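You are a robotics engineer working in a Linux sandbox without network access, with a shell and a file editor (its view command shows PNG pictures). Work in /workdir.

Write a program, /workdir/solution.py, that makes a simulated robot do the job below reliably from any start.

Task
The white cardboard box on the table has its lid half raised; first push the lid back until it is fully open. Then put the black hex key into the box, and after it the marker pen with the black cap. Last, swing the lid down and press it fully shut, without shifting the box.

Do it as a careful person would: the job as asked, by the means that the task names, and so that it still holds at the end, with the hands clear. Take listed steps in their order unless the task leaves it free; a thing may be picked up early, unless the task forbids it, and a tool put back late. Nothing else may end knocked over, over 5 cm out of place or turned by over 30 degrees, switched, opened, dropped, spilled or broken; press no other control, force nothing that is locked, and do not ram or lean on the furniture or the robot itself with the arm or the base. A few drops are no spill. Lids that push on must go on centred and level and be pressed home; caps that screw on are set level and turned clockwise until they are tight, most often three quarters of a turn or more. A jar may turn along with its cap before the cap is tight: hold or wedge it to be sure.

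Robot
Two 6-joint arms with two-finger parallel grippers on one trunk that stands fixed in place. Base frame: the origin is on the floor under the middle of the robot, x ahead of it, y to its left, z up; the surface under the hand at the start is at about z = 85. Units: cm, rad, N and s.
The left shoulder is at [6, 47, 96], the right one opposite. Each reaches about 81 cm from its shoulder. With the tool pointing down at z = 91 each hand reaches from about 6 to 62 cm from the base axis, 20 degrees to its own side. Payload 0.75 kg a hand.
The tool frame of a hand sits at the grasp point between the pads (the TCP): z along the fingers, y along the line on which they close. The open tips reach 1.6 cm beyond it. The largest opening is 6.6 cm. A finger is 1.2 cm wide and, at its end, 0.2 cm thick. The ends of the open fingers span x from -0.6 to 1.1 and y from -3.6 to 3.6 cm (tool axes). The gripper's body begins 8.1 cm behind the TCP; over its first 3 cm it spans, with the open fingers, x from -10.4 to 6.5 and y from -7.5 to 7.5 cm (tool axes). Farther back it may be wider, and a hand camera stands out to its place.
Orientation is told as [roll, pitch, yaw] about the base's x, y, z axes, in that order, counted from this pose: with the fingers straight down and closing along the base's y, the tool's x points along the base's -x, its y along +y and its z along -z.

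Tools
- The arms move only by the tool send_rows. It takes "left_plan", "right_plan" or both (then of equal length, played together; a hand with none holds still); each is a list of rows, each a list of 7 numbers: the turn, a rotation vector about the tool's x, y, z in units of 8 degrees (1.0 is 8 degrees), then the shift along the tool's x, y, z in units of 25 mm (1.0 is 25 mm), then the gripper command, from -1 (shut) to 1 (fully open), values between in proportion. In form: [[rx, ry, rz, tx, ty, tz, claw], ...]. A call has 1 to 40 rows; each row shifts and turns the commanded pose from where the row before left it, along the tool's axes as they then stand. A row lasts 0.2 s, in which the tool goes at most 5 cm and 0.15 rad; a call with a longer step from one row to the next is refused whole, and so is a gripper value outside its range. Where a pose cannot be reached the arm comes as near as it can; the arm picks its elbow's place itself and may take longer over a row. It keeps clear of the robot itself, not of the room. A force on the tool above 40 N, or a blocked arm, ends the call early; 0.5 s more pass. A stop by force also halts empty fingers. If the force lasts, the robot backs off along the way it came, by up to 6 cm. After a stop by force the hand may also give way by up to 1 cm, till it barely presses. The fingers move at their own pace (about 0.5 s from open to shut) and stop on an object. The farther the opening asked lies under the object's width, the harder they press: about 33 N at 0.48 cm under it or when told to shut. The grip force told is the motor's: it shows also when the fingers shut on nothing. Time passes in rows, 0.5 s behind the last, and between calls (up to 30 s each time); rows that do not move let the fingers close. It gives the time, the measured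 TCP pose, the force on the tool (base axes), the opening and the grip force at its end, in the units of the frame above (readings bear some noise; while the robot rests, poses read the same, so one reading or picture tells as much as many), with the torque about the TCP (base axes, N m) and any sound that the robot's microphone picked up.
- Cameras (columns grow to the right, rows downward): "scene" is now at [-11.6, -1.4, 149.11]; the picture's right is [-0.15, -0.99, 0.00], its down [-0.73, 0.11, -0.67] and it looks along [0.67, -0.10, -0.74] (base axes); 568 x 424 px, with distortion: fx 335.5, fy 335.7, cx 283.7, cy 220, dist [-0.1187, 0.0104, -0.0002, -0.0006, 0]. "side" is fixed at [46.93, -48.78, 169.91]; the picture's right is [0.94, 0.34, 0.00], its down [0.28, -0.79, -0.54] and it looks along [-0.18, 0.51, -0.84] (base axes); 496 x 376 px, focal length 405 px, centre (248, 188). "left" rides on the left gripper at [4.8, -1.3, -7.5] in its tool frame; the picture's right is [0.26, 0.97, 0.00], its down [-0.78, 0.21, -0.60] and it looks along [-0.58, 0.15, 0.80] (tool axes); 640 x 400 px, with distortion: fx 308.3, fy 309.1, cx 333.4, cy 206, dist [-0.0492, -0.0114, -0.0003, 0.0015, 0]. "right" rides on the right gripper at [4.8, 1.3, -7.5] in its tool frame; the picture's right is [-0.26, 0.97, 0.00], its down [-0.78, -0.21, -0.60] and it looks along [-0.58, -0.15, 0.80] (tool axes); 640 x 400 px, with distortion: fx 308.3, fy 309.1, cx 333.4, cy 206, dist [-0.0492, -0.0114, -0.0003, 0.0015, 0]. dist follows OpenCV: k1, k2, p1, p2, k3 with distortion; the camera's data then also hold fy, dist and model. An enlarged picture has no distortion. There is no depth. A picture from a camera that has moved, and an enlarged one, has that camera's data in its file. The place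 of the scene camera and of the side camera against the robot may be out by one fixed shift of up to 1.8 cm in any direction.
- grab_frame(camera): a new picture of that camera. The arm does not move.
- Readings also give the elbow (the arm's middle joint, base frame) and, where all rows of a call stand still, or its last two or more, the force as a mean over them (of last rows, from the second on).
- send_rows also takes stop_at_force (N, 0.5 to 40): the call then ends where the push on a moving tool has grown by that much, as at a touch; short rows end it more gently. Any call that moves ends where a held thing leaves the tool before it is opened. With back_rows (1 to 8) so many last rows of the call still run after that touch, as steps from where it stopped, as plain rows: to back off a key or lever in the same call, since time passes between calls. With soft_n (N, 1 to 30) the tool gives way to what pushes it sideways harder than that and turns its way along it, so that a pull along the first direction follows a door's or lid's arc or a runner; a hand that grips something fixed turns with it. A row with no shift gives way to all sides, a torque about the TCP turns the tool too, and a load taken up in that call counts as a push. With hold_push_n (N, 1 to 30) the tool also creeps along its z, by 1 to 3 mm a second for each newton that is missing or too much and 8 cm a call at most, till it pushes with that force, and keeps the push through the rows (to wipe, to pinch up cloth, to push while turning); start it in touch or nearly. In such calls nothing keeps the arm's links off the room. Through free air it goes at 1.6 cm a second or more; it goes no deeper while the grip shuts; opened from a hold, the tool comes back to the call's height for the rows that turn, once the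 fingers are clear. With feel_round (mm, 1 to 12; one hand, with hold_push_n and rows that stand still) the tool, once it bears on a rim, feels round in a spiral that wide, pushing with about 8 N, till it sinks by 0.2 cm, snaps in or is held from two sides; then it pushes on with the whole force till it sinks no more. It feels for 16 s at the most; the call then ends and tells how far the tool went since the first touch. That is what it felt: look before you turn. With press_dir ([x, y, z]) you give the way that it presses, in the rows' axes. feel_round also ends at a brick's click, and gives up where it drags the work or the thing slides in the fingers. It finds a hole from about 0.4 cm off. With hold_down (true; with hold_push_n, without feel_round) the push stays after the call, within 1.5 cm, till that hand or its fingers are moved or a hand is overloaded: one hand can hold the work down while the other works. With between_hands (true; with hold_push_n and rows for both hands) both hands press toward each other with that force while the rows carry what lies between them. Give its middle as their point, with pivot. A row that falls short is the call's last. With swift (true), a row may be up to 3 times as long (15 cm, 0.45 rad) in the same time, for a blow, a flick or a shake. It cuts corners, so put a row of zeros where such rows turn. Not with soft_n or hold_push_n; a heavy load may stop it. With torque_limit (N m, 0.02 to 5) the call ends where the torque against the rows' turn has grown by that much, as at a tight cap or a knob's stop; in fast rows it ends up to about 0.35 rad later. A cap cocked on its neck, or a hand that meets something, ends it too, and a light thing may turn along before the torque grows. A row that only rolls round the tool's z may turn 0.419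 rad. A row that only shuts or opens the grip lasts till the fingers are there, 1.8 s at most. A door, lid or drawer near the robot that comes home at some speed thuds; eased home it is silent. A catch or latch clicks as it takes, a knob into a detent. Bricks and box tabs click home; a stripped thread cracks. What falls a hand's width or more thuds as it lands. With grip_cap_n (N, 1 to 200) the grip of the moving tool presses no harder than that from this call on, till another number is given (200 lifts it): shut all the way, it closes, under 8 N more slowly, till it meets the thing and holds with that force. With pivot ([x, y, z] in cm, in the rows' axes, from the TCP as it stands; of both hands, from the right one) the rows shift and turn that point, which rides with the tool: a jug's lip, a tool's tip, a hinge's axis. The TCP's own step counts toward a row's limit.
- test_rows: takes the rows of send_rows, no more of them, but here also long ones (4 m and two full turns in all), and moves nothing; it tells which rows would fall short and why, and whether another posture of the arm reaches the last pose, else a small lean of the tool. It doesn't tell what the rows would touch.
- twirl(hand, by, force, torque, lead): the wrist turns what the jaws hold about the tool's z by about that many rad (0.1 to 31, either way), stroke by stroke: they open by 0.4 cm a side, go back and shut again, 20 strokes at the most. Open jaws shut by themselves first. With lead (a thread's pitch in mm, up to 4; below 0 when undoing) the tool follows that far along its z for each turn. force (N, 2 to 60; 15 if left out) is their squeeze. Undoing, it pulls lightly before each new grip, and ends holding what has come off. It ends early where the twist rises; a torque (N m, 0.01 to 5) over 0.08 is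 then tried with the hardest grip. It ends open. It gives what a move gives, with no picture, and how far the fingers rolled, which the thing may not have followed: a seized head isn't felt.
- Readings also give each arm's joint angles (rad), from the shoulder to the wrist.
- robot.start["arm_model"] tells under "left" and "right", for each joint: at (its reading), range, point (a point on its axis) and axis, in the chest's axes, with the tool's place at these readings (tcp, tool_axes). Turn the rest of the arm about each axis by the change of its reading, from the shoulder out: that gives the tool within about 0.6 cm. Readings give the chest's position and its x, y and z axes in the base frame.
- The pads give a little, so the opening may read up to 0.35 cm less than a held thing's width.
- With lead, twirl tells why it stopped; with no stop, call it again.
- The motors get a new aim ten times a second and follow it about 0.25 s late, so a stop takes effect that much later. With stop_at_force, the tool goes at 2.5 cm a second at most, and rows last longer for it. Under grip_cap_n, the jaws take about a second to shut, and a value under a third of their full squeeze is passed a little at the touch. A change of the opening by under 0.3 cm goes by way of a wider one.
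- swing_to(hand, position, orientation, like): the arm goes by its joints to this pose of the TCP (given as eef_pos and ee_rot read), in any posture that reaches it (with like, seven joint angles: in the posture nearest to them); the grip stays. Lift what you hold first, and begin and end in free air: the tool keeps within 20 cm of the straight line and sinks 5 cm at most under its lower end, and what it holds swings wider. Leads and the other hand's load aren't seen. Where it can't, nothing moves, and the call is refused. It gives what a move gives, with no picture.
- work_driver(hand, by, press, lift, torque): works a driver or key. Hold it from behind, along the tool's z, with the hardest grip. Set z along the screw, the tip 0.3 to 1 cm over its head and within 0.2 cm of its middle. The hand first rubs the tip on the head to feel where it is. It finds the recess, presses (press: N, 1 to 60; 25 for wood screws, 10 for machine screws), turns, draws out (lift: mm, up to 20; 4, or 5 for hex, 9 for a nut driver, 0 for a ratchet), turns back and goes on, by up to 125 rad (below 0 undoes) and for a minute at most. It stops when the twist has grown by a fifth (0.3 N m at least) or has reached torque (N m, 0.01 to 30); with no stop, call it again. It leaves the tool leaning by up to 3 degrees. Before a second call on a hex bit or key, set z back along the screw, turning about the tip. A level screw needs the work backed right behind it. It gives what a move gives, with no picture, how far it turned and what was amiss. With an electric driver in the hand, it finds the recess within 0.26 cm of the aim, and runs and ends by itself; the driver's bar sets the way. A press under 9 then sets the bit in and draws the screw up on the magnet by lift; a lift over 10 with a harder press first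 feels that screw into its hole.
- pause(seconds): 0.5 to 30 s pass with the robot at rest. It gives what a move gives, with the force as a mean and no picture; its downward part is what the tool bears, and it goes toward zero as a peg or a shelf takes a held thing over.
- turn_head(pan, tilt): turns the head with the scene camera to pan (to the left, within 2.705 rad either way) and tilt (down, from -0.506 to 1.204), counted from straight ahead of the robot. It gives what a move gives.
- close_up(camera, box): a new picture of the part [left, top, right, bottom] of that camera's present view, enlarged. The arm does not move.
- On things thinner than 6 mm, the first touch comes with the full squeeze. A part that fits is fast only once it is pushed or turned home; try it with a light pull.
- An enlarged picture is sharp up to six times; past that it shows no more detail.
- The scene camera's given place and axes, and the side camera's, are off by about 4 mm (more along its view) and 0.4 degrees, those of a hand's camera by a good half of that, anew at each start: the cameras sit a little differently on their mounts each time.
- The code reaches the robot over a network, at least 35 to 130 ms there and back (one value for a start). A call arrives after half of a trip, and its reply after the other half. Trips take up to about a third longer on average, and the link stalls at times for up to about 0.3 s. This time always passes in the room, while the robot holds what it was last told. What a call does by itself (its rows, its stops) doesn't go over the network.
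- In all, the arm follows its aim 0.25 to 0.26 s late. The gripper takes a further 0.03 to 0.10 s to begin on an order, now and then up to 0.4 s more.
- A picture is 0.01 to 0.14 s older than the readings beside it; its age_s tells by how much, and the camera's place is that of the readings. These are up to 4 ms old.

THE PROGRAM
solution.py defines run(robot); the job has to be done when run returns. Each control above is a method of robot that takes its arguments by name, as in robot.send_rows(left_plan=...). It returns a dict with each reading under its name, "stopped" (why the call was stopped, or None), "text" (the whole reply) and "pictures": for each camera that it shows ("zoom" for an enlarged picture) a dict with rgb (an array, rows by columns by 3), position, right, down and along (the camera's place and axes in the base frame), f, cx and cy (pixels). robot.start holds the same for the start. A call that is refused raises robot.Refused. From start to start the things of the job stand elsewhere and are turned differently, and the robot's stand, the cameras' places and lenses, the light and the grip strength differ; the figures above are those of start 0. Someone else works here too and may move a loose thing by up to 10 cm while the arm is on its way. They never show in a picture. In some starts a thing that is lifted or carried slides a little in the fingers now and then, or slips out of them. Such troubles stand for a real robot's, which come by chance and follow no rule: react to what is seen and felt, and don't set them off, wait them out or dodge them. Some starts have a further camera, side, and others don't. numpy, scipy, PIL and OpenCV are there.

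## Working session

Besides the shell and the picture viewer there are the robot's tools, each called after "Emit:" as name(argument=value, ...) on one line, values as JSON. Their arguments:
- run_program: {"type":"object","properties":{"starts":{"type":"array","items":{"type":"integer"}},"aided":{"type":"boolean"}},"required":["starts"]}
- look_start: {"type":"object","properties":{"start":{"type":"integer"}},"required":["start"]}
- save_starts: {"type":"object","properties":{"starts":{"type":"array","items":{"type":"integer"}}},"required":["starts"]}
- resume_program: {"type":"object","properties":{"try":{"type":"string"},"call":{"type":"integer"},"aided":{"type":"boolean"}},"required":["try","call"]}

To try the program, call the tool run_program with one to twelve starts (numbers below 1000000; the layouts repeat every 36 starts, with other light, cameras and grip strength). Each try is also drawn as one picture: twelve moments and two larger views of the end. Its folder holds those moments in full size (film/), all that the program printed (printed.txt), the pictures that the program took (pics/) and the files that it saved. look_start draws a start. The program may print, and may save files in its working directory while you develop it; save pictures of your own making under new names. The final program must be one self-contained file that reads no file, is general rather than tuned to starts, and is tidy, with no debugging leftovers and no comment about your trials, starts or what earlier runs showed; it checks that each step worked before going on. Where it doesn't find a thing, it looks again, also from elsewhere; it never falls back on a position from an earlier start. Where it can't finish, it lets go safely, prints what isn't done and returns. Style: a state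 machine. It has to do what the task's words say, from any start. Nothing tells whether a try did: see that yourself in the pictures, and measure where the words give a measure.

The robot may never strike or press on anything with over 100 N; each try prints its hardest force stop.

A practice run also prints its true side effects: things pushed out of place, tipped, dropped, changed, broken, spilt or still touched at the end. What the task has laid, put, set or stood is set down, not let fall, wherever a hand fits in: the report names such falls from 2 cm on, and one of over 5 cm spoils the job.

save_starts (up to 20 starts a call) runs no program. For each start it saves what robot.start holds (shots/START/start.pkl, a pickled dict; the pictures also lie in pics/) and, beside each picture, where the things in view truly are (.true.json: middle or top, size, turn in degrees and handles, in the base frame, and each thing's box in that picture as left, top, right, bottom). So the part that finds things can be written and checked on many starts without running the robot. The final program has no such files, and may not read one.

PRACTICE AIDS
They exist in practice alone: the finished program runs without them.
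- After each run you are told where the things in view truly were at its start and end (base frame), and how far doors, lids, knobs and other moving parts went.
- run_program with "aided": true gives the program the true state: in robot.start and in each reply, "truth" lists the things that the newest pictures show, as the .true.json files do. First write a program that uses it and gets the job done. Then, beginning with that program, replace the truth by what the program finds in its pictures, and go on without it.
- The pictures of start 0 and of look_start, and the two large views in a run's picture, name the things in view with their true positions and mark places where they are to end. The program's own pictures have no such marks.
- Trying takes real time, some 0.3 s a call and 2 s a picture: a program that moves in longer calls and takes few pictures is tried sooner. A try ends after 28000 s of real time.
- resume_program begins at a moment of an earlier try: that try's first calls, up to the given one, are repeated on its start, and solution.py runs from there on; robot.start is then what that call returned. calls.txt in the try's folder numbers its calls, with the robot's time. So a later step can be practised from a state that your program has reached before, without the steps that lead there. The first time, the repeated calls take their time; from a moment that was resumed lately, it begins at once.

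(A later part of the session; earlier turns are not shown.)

```bash
cd /workdir; cat src/a_head.py src/b_view.py src/c_box.py
```

```text
"""Opens the box, puts the hex key and then the marker pen into it, and presses the lid shut.

A state machine (Job, at the end) alternates between looking at the table and one short action, so every step is
checked by the look that follows it. Everything is placed in the scene camera's frame; each arm learns how far its
readings are off that frame by looking at the box with its own camera. Units are cm, rad and N.
"""
import copy
import functools
import itertools
from collections import Counter, namedtuple
from enum import Enum

import cv2
import numpy as np
from scipy import ndimage
from scipy.spatial.transform import Rotation

TABLE = 85.0
AHEAD, LEFT, UP = np.eye(3)
IMPOSSIBLE = 10.0
RANDOM = np.random.default_rng(0)


class Trouble(Exception):
    """A step did not go as planned."""


# ---------------------------------------------------------------- geometry

def length(vectors):
    return np.linalg.norm(vectors, axis=-1)


def unit(vectors):
    return vectors / np.maximum(length(vectors), 1e-12)[..., None]


def dot(first, second):
    return (first * second).sum(axis=-1)


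def stack(*parts):
    return np.stack(np.broadcast_arrays(*parts), axis=-1)


def wrap(angle):
    return (angle + np.pi) % (2 * np.pi) - np.pi


def heading(angle):
    return stack(np.cos(angle), np.sin(angle), 0.0)


def rot(vectors):
    vectors = np.asarray(vectors, float)
    return Rotation.from_rotvec(vectors.reshape(-1, 3)).as_matrix().reshape(vectors.shape + (3,))


def about(axis, angles):
    return rot(np.multiply.outer(angles, axis))


def apply(axes, vectors):
    return (axes @ np.asarray(vectors)[..., None])[..., 0]


class Frame:
    """A place with its axes, or a whole array of them."""

    def __init__(self, position, axes):
        self.position, self.axes = np.asarray(position, float), axes

    def __getitem__(self, index):
        return Frame(self.position[index], self.axes[index])

    def __matmul__(self, other):
        return Frame(self.position + apply(self.axes, other.position), self.axes @ other.axes)

    def inverse(self):
        back = self.axes.swapaxes(-1, -2)
        return Frame(-apply(back, self.position), back)

    def shifted(self, shift):
        return Frame(self.position + shift, self.axes)

    def to_world(self, points):
        return points @ self.axes.swapaxes(-1, -2) + self.position[..., None, :]

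    def to_local(self, points):
        return (points - self.position[..., None, :]) @ self.axes


def strain(value, least, ample, weight=1.0):
    """A cost that fades as a margin grows from the least to an ample one, and soars short of the least."""
    share = (value - least) / (ample - least)
    return weight * np.exp(-3 * np.maximum(share, 0)) + 40 * np.maximum(-share, 0)


def optimise(cost, bounds, count, seed=(), rounds=14):
    """The cheapest numbers within bounds, and their cost.

    Many numbers are drawn at random, some of them beginning with the seed. The best ones each start a line that is
    refined by ever finer changes, while the worse lines die out.
    """
    def rate(pool):
        flat = pool.reshape(-1, len(low))
        return np.concatenate([cost(part) for part in np.array_split(flat, 1 + len(flat) // 250)]).reshape(pool.shape[:-1])

    low, high = np.array(bounds, float).T
    pool = RANDOM.uniform(low, high, (count, len(low)))
    pool[:1 if len(seed) == len(low) else count // 8, :len(seed)] = seed
    pool = np.clip(pool, low, high)
    costs = rate(pool)
    for step in range(rounds):
        lines = np.argsort(costs)[:max(2, int(count / 80 * 0.05 ** (step / rounds)))]
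        pool, costs = pool[lines], costs[lines]
        shape = (len(lines), count // 6 // len(lines), len(low))
        change = RANDOM.normal(size=shape) * (RANDOM.random(shape) < 0.6) * RANDOM.uniform(0.2, 1.5, (*shape[:2], 1))
        brood = np.clip(pool[:, None] + change * (high - low) * 0.14 * 0.07 ** (step / rounds), low, high)
        ratings = rate(brood)
        best = np.take_along_axis(brood, np.argsort(ratings)[:, :1 + shape[1] // 6, None], axis=1).mean(axis=1) - pool
        blends = np.clip(pool[:, None] + np.array([0, 1, 2, 3.5])[:, None] * best[:, None], low, high)
        brood, ratings = np.hstack([brood, blends]), np.hstack([ratings, rate(blends)])
        pool, costs = brood[np.arange(len(lines)), ratings.argmin(axis=1)], ratings.min(axis=1)
    return pool[costs.argmin()], costs.min()
# ---------------------------------------------------------------- pictures

class View:
    """An undistorted picture with its pinhole camera."""

    def __init__(self, picture):
        self.rgb = np.ascontiguousarray(picture["rgb"], np.uint8)
        self.f, self.cx, self.cy = picture["f"], picture["cx"] - 0.5, picture["cy"] - 0.5
        self.position = np.array(picture["position"], float)
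        axes = np.array([picture["right"], picture["down"], picture["along"]], float)
        left, _, right = np.linalg.svd(axes)
        self.axes = left @ right
        self.valid = np.ones(self.rgb.shape[:2], bool)
        self.source = np.indices(self.valid.shape)[::-1]
        if picture.get("dist") is not None:
            self._undistort(picture.get("fy", self.f), np.array(picture["dist"], float))
        self.height, self.width = self.valid.shape

    def _undistort(self, fy, dist):
        height, width = self.valid.shape
        lens = np.array([[self.f, 0, self.cx], [0, fy, self.cy], [0, 0, 1]])
        pad = 24
        self.cx, self.cy = self.cx + pad, self.cy + pad
        pinhole = np.array([[self.f, 0, self.cx], [0, self.f, self.cy], [0, 0, 1]])
        u, v = cv2.initUndistortRectifyMap(lens, dist, None, pinhole, (width + 2 * pad, height + 2 * pad), cv2.CV_32FC1)
        self.rgb = cv2.remap(self.rgb, u, v, cv2.INTER_LINEAR, borderMode=cv2.BORDER_REPLICATE)
        self.valid, self.source = (u >= 0) & (u <= width - 1) & (v >= 0) & (v <= height - 1), np.array([u, v])

    def carried(self, frame):
        """The same picture, its camera's place and axes taken as lying in this frame."""
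        other = copy.copy(self)
        other.position, other.axes = frame.position + frame.axes @ self.position, self.axes @ frame.axes.T
        return other

    def moved(self, change, pivot):
        """The same picture, its camera turned about a pivot (three numbers) and then shifted (three more)."""
        axes = rot(change[:3])
        return self.carried(Frame(pivot - axes @ pivot + change[3:], axes))

    def project(self, points):
        local = (np.asarray(points, float) - self.position) @ self.axes.T
        depth = np.maximum(local[..., 2:], 1e-3)
        return local[..., :2] / depth * self.f + (self.cx, self.cy)

    def rays(self, pixels):
        flat = (np.asarray(pixels, float) - (self.cx, self.cy)) / self.f
        return flat @ self.axes[:2] + self.axes[2]

    def cover(self, centres, radii):
        """The pixels that these balls cover."""
        mask = np.zeros((self.height, self.width), np.uint8)
        depths = (centres - self.position) @ self.axes[2]
        for pixel, radius, depth in zip(self.project(centres), radii, depths):
            if depth > radius:
                cv2.circle(mask, tuple(np.rint(pixel).astype(int)), int(self.f * radius / depth + 1), 1, -1)
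        return mask > 0

    def window(self, points, margin):
        """Left, top, right and bottom of the part of the camera's own picture that holds these points."""
        pixels = self.project(points)
        (left, top), (right, bottom) = np.maximum([pixels.min(axis=0) - margin, pixels.max(axis=0) + margin], 0).astype(int)
        u, v = self.source[:, top:bottom, left:right][:, self.valid[top:bottom, left:right]]
        return [int(u.min()), int(v.min()), int(u.max()), int(v.max())] if len(u) > 400 else None

    def inside(self, pixels, border=0):
        u, v = pixels[..., 0], pixels[..., 1]
        return (u >= border) & (u <= self.width - 1 - border) & (v >= border) & (v <= self.height - 1 - border)

    def lookup(self, image, pixels, outside=0):
        """Nearest-pixel values of an image of this view."""
        u = np.clip(np.rint(pixels[..., 0]), 0, self.width - 1).astype(int)
        v = np.clip(np.rint(pixels[..., 1]), 0, self.height - 1).astype(int)
        return np.where(self.inside(pixels), image[v, u], outside)

    def tones(self, blur):
        """Log brightness, warmth (yellow against blue) and redness (red against green)."""
        smooth = np.log(cv2.GaussianBlur(self.rgb.astype(np.float32), (0, 0), blur) + 4)
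        red, green, blue = cv2.split(smooth)
        return 0.3 * red + 0.5 * green + 0.2 * blue, 0.4 * red + 0.6 * green - blue, red - green


def sample(image, pixels):
    """Bilinear values of an image at a two-dimensional array of pixels."""
    pixels = np.clip(pixels, -1e4, 1e4).astype(np.float32)
    return cv2.remap(image, pixels[..., 0], pixels[..., 1], cv2.INTER_LINEAR, borderMode=cv2.BORDER_REPLICATE)


def grow(mask, radius):
    kernel = cv2.getStructuringElement(cv2.MORPH_ELLIPSE, (2 * radius + 1,) * 2)
    return cv2.dilate(mask.astype(np.uint8), kernel) > 0


def shrink(mask, radius):
    return ~grow(~mask, radius)
# ---------------------------------------------------------------- the box

class Box:
    """The box in its own frame: origin under its middle, x along it, y toward the hinge."""

    HALF_LENGTH, HALF_WIDTH, HEIGHT, FLOOR, CARD = 9.65, 5.52, 8.64, 0.33, 0.1
    LID, LID_HALF, FLAP, FLAP_INSET, FLAP_SETBACK = 10.96, 9.76, 1.5, 0.47, 0.12
    HINGE = np.array([0.0, 5.54, 8.7])
    HALF_RAISED, UPRIGHT, TOPPLED, OPEN = np.radians([75, 85, 135, 150])

    def __init__(self, x, y, yaw, lid):
        self.origin = np.array([x, y, TABLE])
        self.yaw, self.lid = yaw, lid
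        self.axes = about(UP, yaw)

    def with_lid(self, lid):
        return Box(*self.origin[:2], self.yaw, lid)

    def to_world(self, points):
        return np.asarray(points) @ self.axes.T + self.origin

    def to_local(self, points):
        return (np.asarray(points) - self.origin) @ self.axes

    def apart(self, other):
        """The most that a corner lies off the other box's."""
        return length(self.origin - other.origin) + 11 * abs(wrap(self.yaw - other.yaw))

    @staticmethod
    def lid_axes(lid):
        """Directions from the hinge to the free edge, and out of the lid's inner face."""
        c, s = np.cos(lid), np.sin(lid)
        return stack(0.0, -c, s), stack(0.0, -s, -c)

    def panels(self):
        """Corner and two sides of each panel: four walls, floor, lid and flap."""
        a, b, h = self.HALF_LENGTH, self.HALF_WIDTH, self.HEIGHT
        out, inner = self.lid_axes(self.lid)
        along, across, up = 2 * a * AHEAD, 2 * b * LEFT, h * UP
        corner = np.array([-a, -b, 0])
        flap = self.HINGE + (self.LID - self.FLAP_SETBACK) * out + (self.FLAP_INSET - a, 0, 0)
        return np.array([
            (corner, along, up), (corner + across, along, up), (corner, across, up), (corner + along, across, up),
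            (corner, along, across), (self.HINGE - self.LID_HALF * AHEAD, 2 * self.LID_HALF * AHEAD, self.LID * out),
            (flap, along * (1 - self.FLAP_INSET / a), self.FLAP * inner)])

    def twin_lid(self, eye):
        """The other angle at which the lid's free edge would show at the same place."""
        _, y, z = self.to_local(eye) - self.HINGE - self.LID * self.lid_axes(self.lid)[0]
        return wrap(2 * np.arctan2(z, -y) - self.lid) + np.pi

    def edges(self, eye):
        """Start and run of each edge; of the walls, those of the faces that are turned to the eye."""
        half, lines = np.array([self.HALF_LENGTH, self.HALF_WIDTH, 0]), []
        signs = np.array([(-1, -1, 0), (1, -1, 0), (1, 1, 0), (-1, 1, 0)])
        for sign, following in zip(signs, np.roll(signs, -1, axis=0)):
            normal, along = (sign + following) / 2, (following - sign) / 2
            inner, inner_corner = eye @ normal < half @ np.abs(normal), (eye * sign < half)[:2].all()
            start, run = sign * half - inner * self.CARD * normal, 2 * half * along
            lines += [(start + inner * self.FLOOR * UP, run), (start + self.HEIGHT * UP, run),
                      (sign * (half - inner_corner * self.CARD), self.HEIGHT * UP)]
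        for corner, first, second in self.panels()[5:]:
            lines += [(corner + second, first), (corner, second), (corner + first, second)]
        return np.array(lines)

    def outline(self, spacing, view=None):
        """Points on the edges in the box frame, and the edges' directions there; with a view, those that it shows."""
        eye = 99 * UP if view is None else self.to_local(view.position)
        points, directions = [], []
        for start, run in self.edges(eye):
            count = max(1, int(round(length(run) / spacing)))
            points.append(start + np.outer((np.arange(count) + 0.5) / count, run))
            directions.append(np.tile(unit(run), (count, 1)))
        points, directions = np.vstack(points), np.vstack(directions)
        seen = slice(None) if view is None else ~self.hides(points, eye)
        return points[seen], directions[seen]

    def hides(self, points, eye):
        """Which points a panel hides from the eye (both in the box frame)."""
        rays = eye - points
        distance, hidden = length(rays), False
        for corner, first, second in self.panels():
            normal = unit(np.cross(first, second))
            gap, rate = (corner - points) @ normal, rays @ normal
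            share = gap / np.where(np.abs(rate) < 1e-9, 1e-9, rate)
            hit = points + share[..., None] * rays - corner
            u, v = hit @ first / (first @ first), hit @ second / (second @ second)
            within = (u > 0) & (u < 1) & (v > 0) & (v < 1)
            hidden = hidden | (within & (share * distance > 0.25) & (np.abs(gap) > 0.1) & (share < 1))
        return hidden

    def silhouette(self, view):
        mask = np.zeros((view.height, view.width), np.uint8)
        for corner, first, second in self.panels():
            quad = self.to_world([corner, corner + first, corner + first + second, corner + second])
            cv2.fillConvexPoly(mask, np.rint(np.clip(view.project(quad), -9e3, 9e3)).astype(np.int32), 1)
        return mask > 0

    def from_lid(self, points, lid):
        """Box-frame points as: along the hinge, out from it, and off the lid's inner face."""
        y, z = points[..., 1] - self.HINGE[1], points[..., 2] - self.HINGE[2]
        c, s = np.cos(lid), np.sin(lid)
        return points[..., 0], z * s - y * c, -y * s - z * c

    def lid_gaps(self, points, lid):
        """How far box-frame points are from the lid and its flap."""
        along, out, off = self.from_lid(points, lid)
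        sheet = (out - np.clip(out, 0, self.LID)) ** 2 + off ** 2
        flap = (out - self.LID + self.FLAP_SETBACK) ** 2 + (off - np.clip(off, 0, self.FLAP)) ** 2
        return np.sqrt(np.maximum(np.abs(along) - self.HALF_LENGTH, 0) ** 2 + np.minimum(sheet, flap))

    def under_open_lid(self, points):
        x, y, _ = self.to_local(points).T
        return (np.abs(x) < self.LID_HALF + 1) & (y > self.HALF_WIDTH) & (y < self.HALF_WIDTH + self.LID)

    def outside(self, points):
        """How far box-frame points lie outside the walls, seen from above; negative is inside."""
        x, y = np.abs(points[..., 0]) - self.HALF_LENGTH, np.abs(points[..., 1]) - self.HALF_WIDTH
        return np.sqrt(np.maximum(x, 0) ** 2 + np.maximum(y, 0) ** 2) + np.minimum(np.maximum(x, y), 0)

    def wall_gaps(self, points):
        return np.sqrt(self.outside(points) ** 2 + np.maximum(points[..., 2] - self.HEIGHT, 0) ** 2)
```

```bash
cd /workdir; cat src/d_fit.py src/e_things.py src/f_bench.py
```

```text
class Evidence:
    """What a picture says about the box: its edges, and where the warm grey of card shows."""

    BINS, NO_SAY = 8, 0.3

    def __init__(self, view, expected=None):
        self.view = view
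        self.light, self.warm, redness = view.tones(0.8)
        light, warm, redness = view.tones(2.0)
        clipped = grow(cv2.blur(view.rgb.max(axis=2), (3, 3)) >= 250, 1)
        bright = np.percentile(light[view.valid], 90)
        self.blind = grow(self.light < bright - 1.15, 3) | grow(~view.valid, 2)
        plain = ~self.blind & ~clipped & (light > bright - 0.6)
        plain &= np.abs(redness - np.median(redness[plain] if plain.any() else redness)) < 0.08
        around = plain if expected is None else plain & ~grow(expected.silhouette(view), 12)
        around = around if around.sum() > 500 else plain
        cool = np.percentile(warm[around], 45) if around.any() else 0.0
        neutral = np.abs(redness - np.median(redness[around] if around.any() else redness)) < 0.1
        card = np.clip((warm - cool - 0.025) / 0.04, 0, 1) * np.clip((cool + 0.3 - warm) / 0.05, 0, 1)
        self.card = np.where(self.blind, 0.4, np.where(clipped, 0.1, card * neutral)).astype(np.float32)
        self.warm = cv2.GaussianBlur(self.warm, (0, 0), 1.0)
        self._edges = {}

    @staticmethod
    def strength(light_slope, warm_slope):
        slope = np.sqrt(light_slope ** 2 + (1.5 * warm_slope) ** 2)
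        return slope ** 2 / (slope ** 2 + 0.018 ** 2)

    def edges(self, spread):
        """Edge strength for each direction of the normal, spread over some pixels."""
        if spread not in self._edges:
            slopes = [cv2.Sobel(image, cv2.CV_32F, *order, scale=0.125)
                      for image in (self.light, self.warm) for order in ((1, 0), (0, 1))]
            maps = []
            for angle in np.arange(self.BINS) * np.pi / self.BINS:
                c, s = np.cos(angle), np.sin(angle)
                across = self.strength(c * slopes[0] + s * slopes[1], c * slopes[2] + s * slopes[3])
                aligned = (c * slopes[0] + s * slopes[1]) ** 2 / (slopes[0] ** 2 + slopes[1] ** 2 + 1e-9)
                edge = cv2.GaussianBlur(np.where(self.blind, 0, across * aligned ** 3).astype(np.float32), (0, 0), 0.8)
                edge = cv2.dilate(edge, cv2.getStructuringElement(cv2.MORPH_ELLIPSE, (2 * spread + 1,) * 2))
                maps.append(np.where(self.blind, self.NO_SAY, cv2.GaussianBlur(edge, (0, 0), 0.6 * spread)))
            self._edges[spread] = np.array(maps, np.float32)
        return self._edges[spread]

    def template(self, box, view, spacing):
        """Box-frame points to test a pose with: on visible edges, on the card and just off it."""
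        points, directions = box.outline(spacing, view)
        grid = np.array(list(itertools.product((0.12, 0.37, 0.63, 0.88), (0.2, 0.8))))
        on_card = np.vstack([corner + grid @ (first, second) for corner, first, second in box.panels()[:6]])
        eye = box.to_local(view.position)
        side = unit(np.cross(directions, points - eye))
        off_card = np.vstack([points + 1.2 * side, points - 1.2 * side])
        off_card = off_card[box.hides(2 * off_card - eye, eye) == 0]
        return points, directions, on_card, off_card

    def _along_edges(self, points, directions, to_pixels, spread):
        view, pixels = self.view, to_pixels(points)
        along = to_pixels(points + 0.3 * directions) - pixels
        bins = np.rint(np.arctan2(along[..., 0], -along[..., 1]) * self.BINS / np.pi).astype(int) % self.BINS
        u = np.clip(np.rint(pixels[..., 0]), 0, view.width - 1).astype(int)
        v = np.clip(np.rint(pixels[..., 1]), 0, view.height - 1).astype(int)
        return np.where(view.inside(pixels), self.edges(spread)[bins, v, u], self.NO_SAY)

    def score(self, template, to_pixels, spread):
        """Rates many like poses at once; to_pixels maps box-frame points to (pose, point, 2) pixels."""
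        points, directions, on_card, off_card = template
        on = self.view.lookup(self.card, to_pixels(on_card), 0.4).mean(axis=1)
        off = self.view.lookup(self.card, to_pixels(off_card), 0.4).mean(axis=1) if len(off_card) else 0.4
        return self._along_edges(points, directions, to_pixels, spread).mean(axis=1) + 0.5 * (on - off)

    def support(self, box, view):
        """Rates a pose against unlike ones: the length of edge that bears it out, each stretch counted once."""
        def to_pixels(points):
            return view.project(box.to_world(points))[None]

        template = self.template(box, view, 1.0)
        pixels = to_pixels(template[0]) * length(box.origin - view.position) / view.f
        crowding = np.maximum(1 - length(pixels - pixels.swapaxes(0, 1)), 0).sum(axis=0)
        edges = (self._along_edges(*template[:2], to_pixels, 1)[0] - self.NO_SAY) / crowding
        return 0.5 * self.score(template, to_pixels, 1)[0] + edges.sum() / 80


class Fit:
    """A box and a camera correction that explain a picture.

    The ten numbers are changes of the box's x, y, yaw and lid, then the camera's turn and shift.
    """

    def __init__(self, evidence, box, sigma, pivot=None):
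        self.evidence, self.prior, self.sigma = evidence, box, np.maximum(np.array(sigma, float), 1e-5)
        self.pivot = evidence.view.position if pivot is None else pivot
        self.change, self.covariance = np.zeros(10), np.diag(self.sigma ** 2)
        self.quality, self.seen = 0.0, 0.0

    def at(self, change):
        box = Box(*(self.prior.origin[:2] + change[:2]), self.prior.yaw + change[2], self.prior.lid + change[3])
        return box, self.evidence.view.moved(change[4:], self.pivot)

    @property
    def box(self):
        return self.at(self.change)[0]

    @property
    def view(self):
        return self.at(self.change)[1]

    def _pixels(self, changes, points, lid):
        """Pixels of box-frame points (made for this lid angle) under each of many changes."""
        view = self.evidence.view
        local = np.broadcast_to(points, (len(changes),) + points.shape).copy()
        on_lid = self.prior.lid_gaps(points, lid) < self.prior.wall_gaps(points)
        swing = about(-AHEAD, self.prior.lid + changes[:, 3] - lid)
        local[:, on_lid] = (points[on_lid] - Box.HINGE) @ swing.transpose(0, 2, 1) + Box.HINGE
        origin = self.prior.origin + changes[:, :3] * (1, 1, 0) - changes[:, 7:] - self.pivot
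        world = Frame(origin, about(UP, self.prior.yaw + changes[:, 2])).to_world(local)
        return view.project(world @ rot(changes[:, 4:7]) + self.pivot)

    def search(self, spreads=(7, 7, 4, 4, 2, 2), count=1500):
        """Cross-entropy search over the prior."""
        mean, cover = self.change, np.diag(self.sigma ** 2)
        for step, spread in enumerate(spreads):
            box, view = self.at(mean)
            template = self.evidence.template(box, view, 2.0)
            changes = RANDOM.multivariate_normal(mean, cover, count * (4 if step == 0 else 1))
            score = self.evidence.score(template, lambda points: self._pixels(changes, points, box.lid), spread)
            score -= 0.004 * ((changes / self.sigma) ** 2).sum(axis=1)
            best = changes[np.argsort(-score)[:50]]
            mean, cover = best[:20].mean(axis=0), 1.5 * np.cov(best.T) + np.diag((0.02 * self.sigma) ** 2)
        self.change = mean
        return self

    def _profiles(self, reach):
        """Visible edge points with their normals and the edge strength along those."""
        box, view = self.at(self.change)
        points, directions = box.outline(0.6, view)
        pixels = view.project(box.to_world(points))
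        along = view.project(box.to_world(points + 0.3 * directions)) - pixels
        keep = (length(along) > 0.3) & (view.lookup(self.evidence.blind, pixels, True) == 0)
        self.seen = keep.sum() / max(len(keep), 1)
        points, pixels, along = points[keep], pixels[keep], unit(along[keep])
        if len(points) < 20:
            return None
        normals = along[:, ::-1] * (-1, 1)
        steps = np.arange(-reach - 0.5, reach + 0.75, 0.5)
        lines = pixels[:, None] + steps[None, :, None] * normals[:, None]
        light, warm = (sum(sample(image, lines + k * along[:, None]) for k in (-3, -1.5, 0, 1.5, 3)) / 5
                       for image in (self.evidence.light, self.evidence.warm))
        light, warm = light[:, 2:] - light[:, :-2], warm[:, 2:] - warm[:, :-2]
        slope = np.hypot(light, 1.5 * warm)
        peak = np.zeros_like(slope, bool)
        peak[:, 1:-1] = (slope[:, 1:-1] >= slope[:, :-2]) & (slope[:, 1:-1] > slope[:, 2:])
        peak &= view.lookup(self.evidence.blind, lines[:, 1:-1], True) == 0
        return points, pixels, normals, steps[1:-1], self.evidence.strength(light, warm) * peak

    def refine(self, widths=(5, 4, 3, 2.5, 2, 1.5, 1.5, 1.2)):
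        """Pulls the model's edges onto the picture's."""
        for width in widths:
            found = self._profiles(int(3 * width))
            if found is None:
                self.quality = 0.0
                return self
            points, pixels, normals, steps, strength = found
            pull = strength * np.exp(-0.5 * (steps / width) ** 2)
            weight, miss = pull.max(axis=1), steps[pull.argmax(axis=1)]
            nudged = self._pixels(self.change + 1e-4 * np.eye(10), points, self.box.lid)
            slopes = np.einsum("kni,ni->nk", nudged - pixels, normals) / 1e-4
            normal = slopes.T @ (weight[:, None] * slopes) / 4 + np.diag(self.sigma ** -2)
            self.change = self.change + np.linalg.solve(normal, slopes.T @ (weight * miss) / 4 - self.change / self.sigma ** 2)
        self.quality = weight.mean()
        self.covariance = np.linalg.inv(normal)
        return self

    def polished(self, hops=40):
        """The best of many fits refined from near this one, since an edge may have latched onto its neighbour."""
        best = self.refine()
        for _ in range(hops):
            other = copy.copy(best)
            other.change = RANDOM.multivariate_normal(best.change, best.covariance * RANDOM.uniform(4, 22) ** 2)
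            best = max(best, other.refine((3, 2.5, 2, 1.5, 1.2)), key=lambda fit: fit.quality - 0.003 * fit.surprise)
        return best

    @property
    def surprise(self):
        return ((self.change / self.sigma) ** 2).sum()

    def rating(self):
        return 0.5 * self.quality + self.evidence.support(*self.at(self.change)) - 0.004 * self.surprise


def scan_for_box(evidence, lids):
    """The likeliest poses of the box anywhere on the table, best first."""
    view, found = evidence.view, []
    xs, ys = np.meshgrid(np.arange(18, 80, 1.5), np.arange(-60, 60, 1.5))
    cells = np.c_[xs.ravel(), ys.ravel(), np.full(xs.size, TABLE)]
    probes = np.array(list(itertools.product((-3, 3), (-3, 3), (2, 7))))
    card = view.lookup(evidence.card, view.project(cells[:, None] + probes)).mean(axis=1)
    cells = cells[card > min(0.55, 0.8 * card.max())]
    blocks = np.floor(cells[:, :2] / 15).astype(int)
    for block in np.unique(blocks, axis=0):
        places = cells[(blocks == block).all(axis=1)]
        for lid, yaw in itertools.product(lids, np.radians(np.arange(0, 360, 8))):
            box = Box(*places.mean(axis=0)[:2], yaw, lid)
            score = evidence.score(evidence.template(box, view, 2.5),
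                                   lambda points: view.project(points @ box.axes.T + places[:, None]), 3)
            found.append((score.max(), Box(*places[score.argmax(), :2], yaw, lid)))
    kept = []
    for _, box in sorted(found, key=lambda item: -item[0]):
        if all(np.linalg.norm(box.origin - other.origin) > 4 or abs(wrap(box.yaw - other.yaw)) > 0.3
               or box.lid != other.lid for other in kept):
            kept.append(box)
    return kept[:5]


def find_box(view, last, lids):
    """The best fit of the box to a scene picture, or None; where it was last is favoured."""
    def fitted(box, room):
        sigma = room * np.array([0.5, 0.5, 0.03, 0.04, 0.0015, 0.0015, 0.0015, 0, 0, 0.1])
        return Fit(evidence, box, sigma).search((3, 2, 1), 400).refine((3, 2, 1.5, 1.2, 1, 1))

    def with_likeliest_lid(box):
        swung = (box.with_lid(lid) for lid in np.radians(np.arange(0, 154, 3)))
        return max(swung, key=lambda other: evidence.support(other, view))

    def rating(fit):
        return fit.rating() + 0.12 * (last is not None and fit.box.apart(last) < 1.0)

    evidence = Evidence(view)
    fits = [fitted(box, 2.7) for box in scan_for_box(evidence, lids)]
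    if last is not None:
        fits += [fitted(last, 1.2), fitted(with_likeliest_lid(last), 1.2)]
    if fits:
        fits.append(fitted(with_likeliest_lid(max(fits, key=rating).box), 1.2))
    return max(fits, key=rating, default=None)
# ---------------------------------------------------------------- the key and the pen

def strokes_of(lines, count):
    """Evenly spaced points on lines given as (x, y) to (x, y), in the plane z = 0."""
    ends = np.array(lines, float)
    return np.pad(np.linspace(ends[:, :2], ends[:, 2:], count, axis=1), ((0, 0), (0, 0), (0, 1)))


class Kind:
    """The shape and looks of a long thing, as lines in its own frame: x along it, z up as it lies.

    Some lines look black and others blank, but for a few spare ones where something else may lie close by.
    """

    def __init__(self, name, radius, core, black, blank, spare, handles, most_roll, sides):
        self.name, self.radius, self.spare, self.most_roll, self.sides = name, radius, spare, most_roll, sides
        self.handles = strokes_of(handles, 2)
        self.core = strokes_of(core, 6).reshape(-1, 3)
        self.black, self.blank = strokes_of(black, 6), strokes_of(blank, 6)


KEY = Kind("hex key", 0.25,
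           core=[(-4.5, 0, -0.5, 0), (0.5, 0, 4.5, 0), (4.5, 0.6, 4.5, 3.1)],
           black=[(-4.5, 0, -2, 0), (-1.5, 0, 1, 0), (1.5, 0, 4, 0), (4.5, 0.8, 4.5, 3.1)],
           blank=[(-4.5, -0.7, 0, -0.7), (0.5, -0.7, 4.5, -0.7), (-4.5, 0.7, -1, 0.7), (-0.5, 0.7, 3.2, 0.7),
                  (-5.2, 0, -6.2, 0), (5.2, 0, 5.2, 3.2), (3.8, 1.1, 3.8, 3.2), (4.5, 3.9, 4.5, 4.9)],
           spare=1, handles=[(-3.0, 0, 2.3, 0), (4.5, 1.9, 4.5, 2.3)], most_roll=0.22, sides=(1, -1))
PEN = Kind("marker pen", 0.9,
           core=[(-5.85, 0, -0.5, 0), (0.5, 0, 5.85, 0)],
           black=[(2.3, 0.6, 6.4, 0.6), (2.3, -0.6, 6.4, -0.6), (2.3, 0, 6.4, 0), (-6.35, -0.45, -6.35, 0.45)],
           blank=[(-5.5, 0.3, 1.5, 0.3), (-5.5, -0.3, 1.5, -0.3), (1.4, -0.5, 1.4, 0.5), (2.3, 1.7, 6.5, 1.7),
                  (2.3, -1.7, 6.5, -1.7), (8.9, -1, 8.9, 1), (-8.9, -1, -8.9, 1), (-7.5, 1.7, -5, 1.7),
                  (-7.5, -1.7, -5, -1.7)],
           spare=2, handles=[(-3.0, 0, 0.5, 0)], most_roll=0.45, sides=(1,))


class Thing:
    """A key or pen where it lies; side tells which way up, likeness how well a picture bore it out."""

    def __init__(self, kind, x, y, yaw, side, likeness=1.0):
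        self.kind, self.yaw, self.side, self.likeness = kind, yaw, side, likeness
        self.frame = Frame((x, y, TABLE + kind.radius), about(UP, yaw))
        self.core = kind.core * (1, side, 1)
        self.points = self.frame.to_world(self.core)

    def cover(self, view, margin):
        return view.cover(self.points, np.full(len(self.points), self.kind.radius + margin))

    def surroundings(self):
        """Points on the thing and just round it, all of which a look at it should take in."""
        return self.frame.to_world(self.kind.blank[:, [0, -1]].reshape(-1, 3) * (1.1, 1.3 * self.side, 1))


class Shades:
    """A picture laid flat over a patch of the table, to seek a kind of thing: how black and blank each place is."""

    PER_CM = 8

    def __init__(self, kind, view, hidden, bench, middle, half):
        self.kind, self.low, box = kind, middle[:2] - half, bench.box
        steps = np.arange(0, 2 * half, 1 / self.PER_CM)
        places = stack(self.low[0] + steps[:, None], self.low[1] + steps, TABLE + kind.radius)
        pixels, x = view.project(places), places[:, :1, 0]
        self.on_table = (x > bench.edge - 0.5) & (x < bench.FARTHEST)
        if kind is KEY and PEN in bench.things:
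            hidden = hidden | bench.things[PEN].cover(view, 0.3)
        behind = box.hides(box.to_local(places[2::4, 2::4]), box.to_local(view.position))
        behind = cv2.resize(behind.astype(np.uint8), pixels.shape[:2], interpolation=cv2.INTER_NEAREST)
        self.known = view.lookup(view.valid & ~hidden, pixels, False) & ~grow(behind, 2)
        rgb = cv2.GaussianBlur(sample(view.rgb, pixels).astype(np.float32), (0, 0), 0.8)
        rgb /= 1 + np.percentile(rgb[self.known][::7] if self.known.any() else rgb[0], 75, axis=0).astype(np.float32)
        most, least = rgb.max(axis=2), rgb.min(axis=2)
        ground = cv2.morphologyEx(cv2.blur(most, (5, 5)), cv2.MORPH_CLOSE, np.ones((3 * self.PER_CM + 1,) * 2))
        # Along the table's metal rim the ground comes in long stripes, and the dark ones tell nothing.
        stripes = cv2.morphologyEx(cv2.erode(most, np.ones((3, 1))), cv2.MORPH_CLOSE, np.ones((1, 13 * self.PER_CM + 1)))
        ground = np.where(x < bench.front + 1, np.minimum(ground, stripes), ground)
        self.known &= (x >= bench.front + 1) | (ground > 0.45)
        ground = np.clip(ground, 0.4, 1.0)
        self.black = np.clip((0.9 - most / ground) / 0.55, 0, 1)
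        self.blank = np.clip((least / ground - 0.35) / 0.5, 0, 1)

    def _read(self, image, points):
        """For each stroke of points: its mean where it can be seen, and how much of it can."""
        cells = np.rint((points - self.low) * self.PER_CM).astype(int).clip(0, len(image) - 1)
        seen = self.known[cells[..., 0], cells[..., 1]]
        total = (image[cells[..., 0], cells[..., 1]] * seen).sum(axis=-1)
        return np.where(seen.sum(axis=-1) > 1, total / np.maximum(seen.sum(axis=-1), 1), 0.8), seen.mean(axis=-1)

    def match(self, side, guesses, whole=True):
        """How well guesses of (x, y, yaw, scale) fit, from 0 to 1; if whole, most of the thing has to be in sight."""
        x, y, yaw, scale = guesses.T[..., None, None]
        c, s = scale * np.cos(yaw), scale * np.sin(yaw)
        (black, seen), (blank, seen_around) = (
            self._read(image, stack(x + c * p[..., 0] - s * side * p[..., 1], y + s * p[..., 0] + c * side * p[..., 1]))
            for image, p in ((self.black, self.kind.black), (self.blank, self.kind.blank)))
        black = (black.mean(axis=1) + black.min(axis=1)) / 2
        blank = (blank.mean(axis=1) + np.sort(blank, axis=1)[:, self.kind.spare]) / 2
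        unseen = np.maximum(0.8 - seen.mean(axis=1), 0) + np.maximum(0.5 - seen.min(axis=1), 0)
        unseen += np.maximum(0.6 - seen_around.mean(axis=1), 0)
        return (black + blank) / 4 + np.minimum(black, blank) / 2 - 1.5 * unseen * whole

    def guesses(self, side):
        """Poses that put the thing's first black stroke on a black place with bare surroundings."""
        bare = cv2.blur(np.where(self.known, self.blank, 0.7).astype(np.float32), (5 * self.PER_CM,) * 2)
        likely = self.known & self.on_table & (self.black > 0.4) & (bare > 0.45)
        places = self.low + 2 * np.argwhere(likely[::2, ::2]) / self.PER_CM
        places = places[::1 + len(places) // 2500]
        yaws = np.radians(np.arange(0, 360, 4))
        middles = places[:, None] - apply(about(UP, yaws), self.kind.black[0].mean(axis=0) * (1, side, 1))[:, :2]
        return stack(middles[..., 0], middles[..., 1], yaws, 1.0).reshape(-1, 4)

    def refined(self, side, guess, room, whole=True):
        """The thing that fits best within some room round a guess."""
        (x, y, yaw, _), cost = optimise(lambda pool: -self.match(side, pool, whole), np.c_[guess - room, guess + room],
                                        1200, guess)
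        return Thing(self.kind, x, y, yaw, side, -cost)


def find_again(thing, view, hidden, bench):
    """The thing as a picture from close by shows it, if what can be seen of it agrees with it lying about there."""
    shades = Shades(thing.kind, view, hidden, bench, thing.frame.position, 12)
    guess = np.array([*thing.frame.position[:2], thing.yaw, 1])
    found = shades.refined(thing.side, guess, np.array([1.5, 1.5, 0.1, 0.1]), whole=False)
    return found if found.likeness > 0.75 else None


def find_thing(kind, view, hidden, bench, middle, half, least):
    """The thing, if the picture shows it lying within this far of a place on the table or in the box."""
    shades, found = Shades(kind, view, hidden, bench, middle, half), []
    for side in kind.sides:
        guesses = shades.guesses(side)
        if len(guesses):
            fits = [shades.match(side, part) for part in np.array_split(guesses, 1 + len(guesses) // 9000)]
            found.append(shades.refined(side, guesses[np.concatenate(fits).argmax()], np.array([0.7, 0.7, 0.1, 0.1])))
    best = max(found, key=lambda thing: thing.likeness, default=None)
    if best is None or best.likeness < least:
        return None
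    # The markings lie on the side that faces the camera, so they seem shifted along the thing.
    sight = best.frame.to_local(view.position[None])[0]
    x, y, _ = best.frame.position + best.frame.axes[:, 0] * 0.8 * kind.radius * sight[0] / length(sight[1:])
    return Thing(kind, x, y, best.yaw, best.side, best.likeness)
# ---------------------------------------------------------------- the rest of the table

def bare_table(view, box, loose):
    """The pixels that show table, empty but for the loose things: the smooth, even stretch that the box stands on."""
    light, warm, redness = view.tones(1.3)
    slope = np.hypot(*(cv2.Sobel(light, cv2.CV_32F, *order, scale=0.125) for order in ((1, 0), (0, 1))))
    card = box.silhouette(view)
    smooth = (slope < 0.025) & view.valid & ~card
    around = smooth & grow(card, 40) & ~grow(card, 8)
    around &= light >= np.percentile(light[around], 40)
    usual = [np.median(tone[around]) for tone in (light, warm, redness)]
    plain = smooth & (light > usual[0] - 0.6) & (np.abs(warm - usual[1]) < 0.13) & (np.abs(redness - usual[2]) < 0.09)
    plain = (shrink(grow(plain, 1), 1) & (slope < 0.04) | loose) & ~card
    labels, _ = ndimage.label(shrink(plain, 6))
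    touching = np.bincount(labels[around | loose], minlength=labels.max() + 1)
    touching[0] = 0
    return grow((touching > 0.05 * touching.max())[labels], 9) & plain


class Bench:
    """The table as one look shows it: the box, the things, the bare places and the room that clutter may fill."""

    CORNER, CELLS = np.array([0.0, -85.0, TABLE]), (100, 170, 30)
    TALLEST, RIM, FARTHEST = 13, 3.3, 74

    def __init__(self, box, view, things):
        self.view, self.box, self.things = view, box, things
        cells = self.CORNER + np.moveaxis(np.indices(self.CELLS), 0, -1)
        self.places = cells[:, :, 0]
        pixels = view.project(cells[:, :, :self.TALLEST + 1])
        card, loose = box.silhouette(view), np.zeros_like(view.valid)
        for thing in things.values():
            loose |= thing.cover(view, 1.5)
        bare = bare_table(view, box, loose)
        self.bare = view.lookup(bare, pixels[:, :, 0], False)
        self.behind_box = view.lookup(card, pixels[:, :, 0], False)
        # Clutter stands on the table, so it can only fill columns that look cluttered all the way down.
        clutter = grow(shrink(~bare & ~grow(card, 7), 2), 2)
        self.filled = np.zeros(self.CELLS, bool)
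        self.filled[:, :, :self.TALLEST + 1] = np.logical_and.accumulate(view.lookup(clutter, pixels, True), axis=2)
        self.front = int(np.median(self.bare.argmax(axis=0)[self.bare.any(axis=0)]))
        self.edge = self.front - self.RIM
        self.filled[:self.front + 2] = False
        self._fields = {}

    def _cells(self, points):
        return tuple(np.moveaxis(np.rint(points - self.CORNER).astype(int).clip(0, np.array(self.CELLS) - 1), -1, 0))

    def _field(self, without):
        """Distances from clutter in space, and from the edge of the bare table, with one thing left out."""
        if without not in self._fields:
            filled = self.filled.copy()
            for kind, thing in self.things.items():
                if kind is not without and not self.in_box(thing):
                    filled[self._cells(thing.points)] = True
                    filled[self._cells(thing.points + kind.radius * UP)] = True
            self._fields[without] = (ndimage.distance_transform_edt(~filled) - 0.5,
                                     ndimage.distance_transform_edt(self.bare & ~filled.any(axis=2)) - 0.5)
        return self._fields[without]

    def in_box(self, thing):
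        return self.box.outside(self.box.to_local(thing.points)).max() < 0.5

    def clutter_gaps(self, points, without=None):
        above = np.maximum(points[..., 2] - TABLE - self.CELLS[2], 0)
        return self._field(without)[0][self._cells(points)] + above

    def bare_around(self, points, without):
        """How far the table is bare round these points."""
        from_box = self.box.outside(self.box.to_local(points)) - 1.0
        return np.minimum(self._field(without)[1][self._cells(points)[:2]], from_box)

    def note(self, kind, thing):
        """Records where a thing lies now, or with None that it does not lie on the table."""
        self.things = {other: known for other, known in {**self.things, kind: thing}.items() if known is not None}
        self._fields = {}

    def block(self, points):
        self.filled[self._cells(points)] = True
        self._fields = {}

    def gaps(self, centres, radii, lid, without=None):
        """The gaps from these balls to the lid, and to the walls and the clutter."""
        local = self.box.to_local(centres).astype(np.float32)
        rest = np.minimum(self.box.wall_gaps(local), self.clutter_gaps(centres, without))
        return self.box.lid_gaps(local, np.float32(lid)) - radii, rest - radii

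    def room(self, centres, radii, lid=None, without=None):
        """The least gap from these balls to anything that stands on the table."""
        return np.minimum(*self.gaps(centres, radii, self.box.lid if lid is None else lid, without)).min(axis=-1)


def height_of(frames, balls):
    """How far the lowest of these balls is above the table."""
    return (frames.axes[..., 2, :] @ balls[:, :3].T - balls[:, 3]).min(axis=-1) + frames.position[..., 2] - TABLE
```

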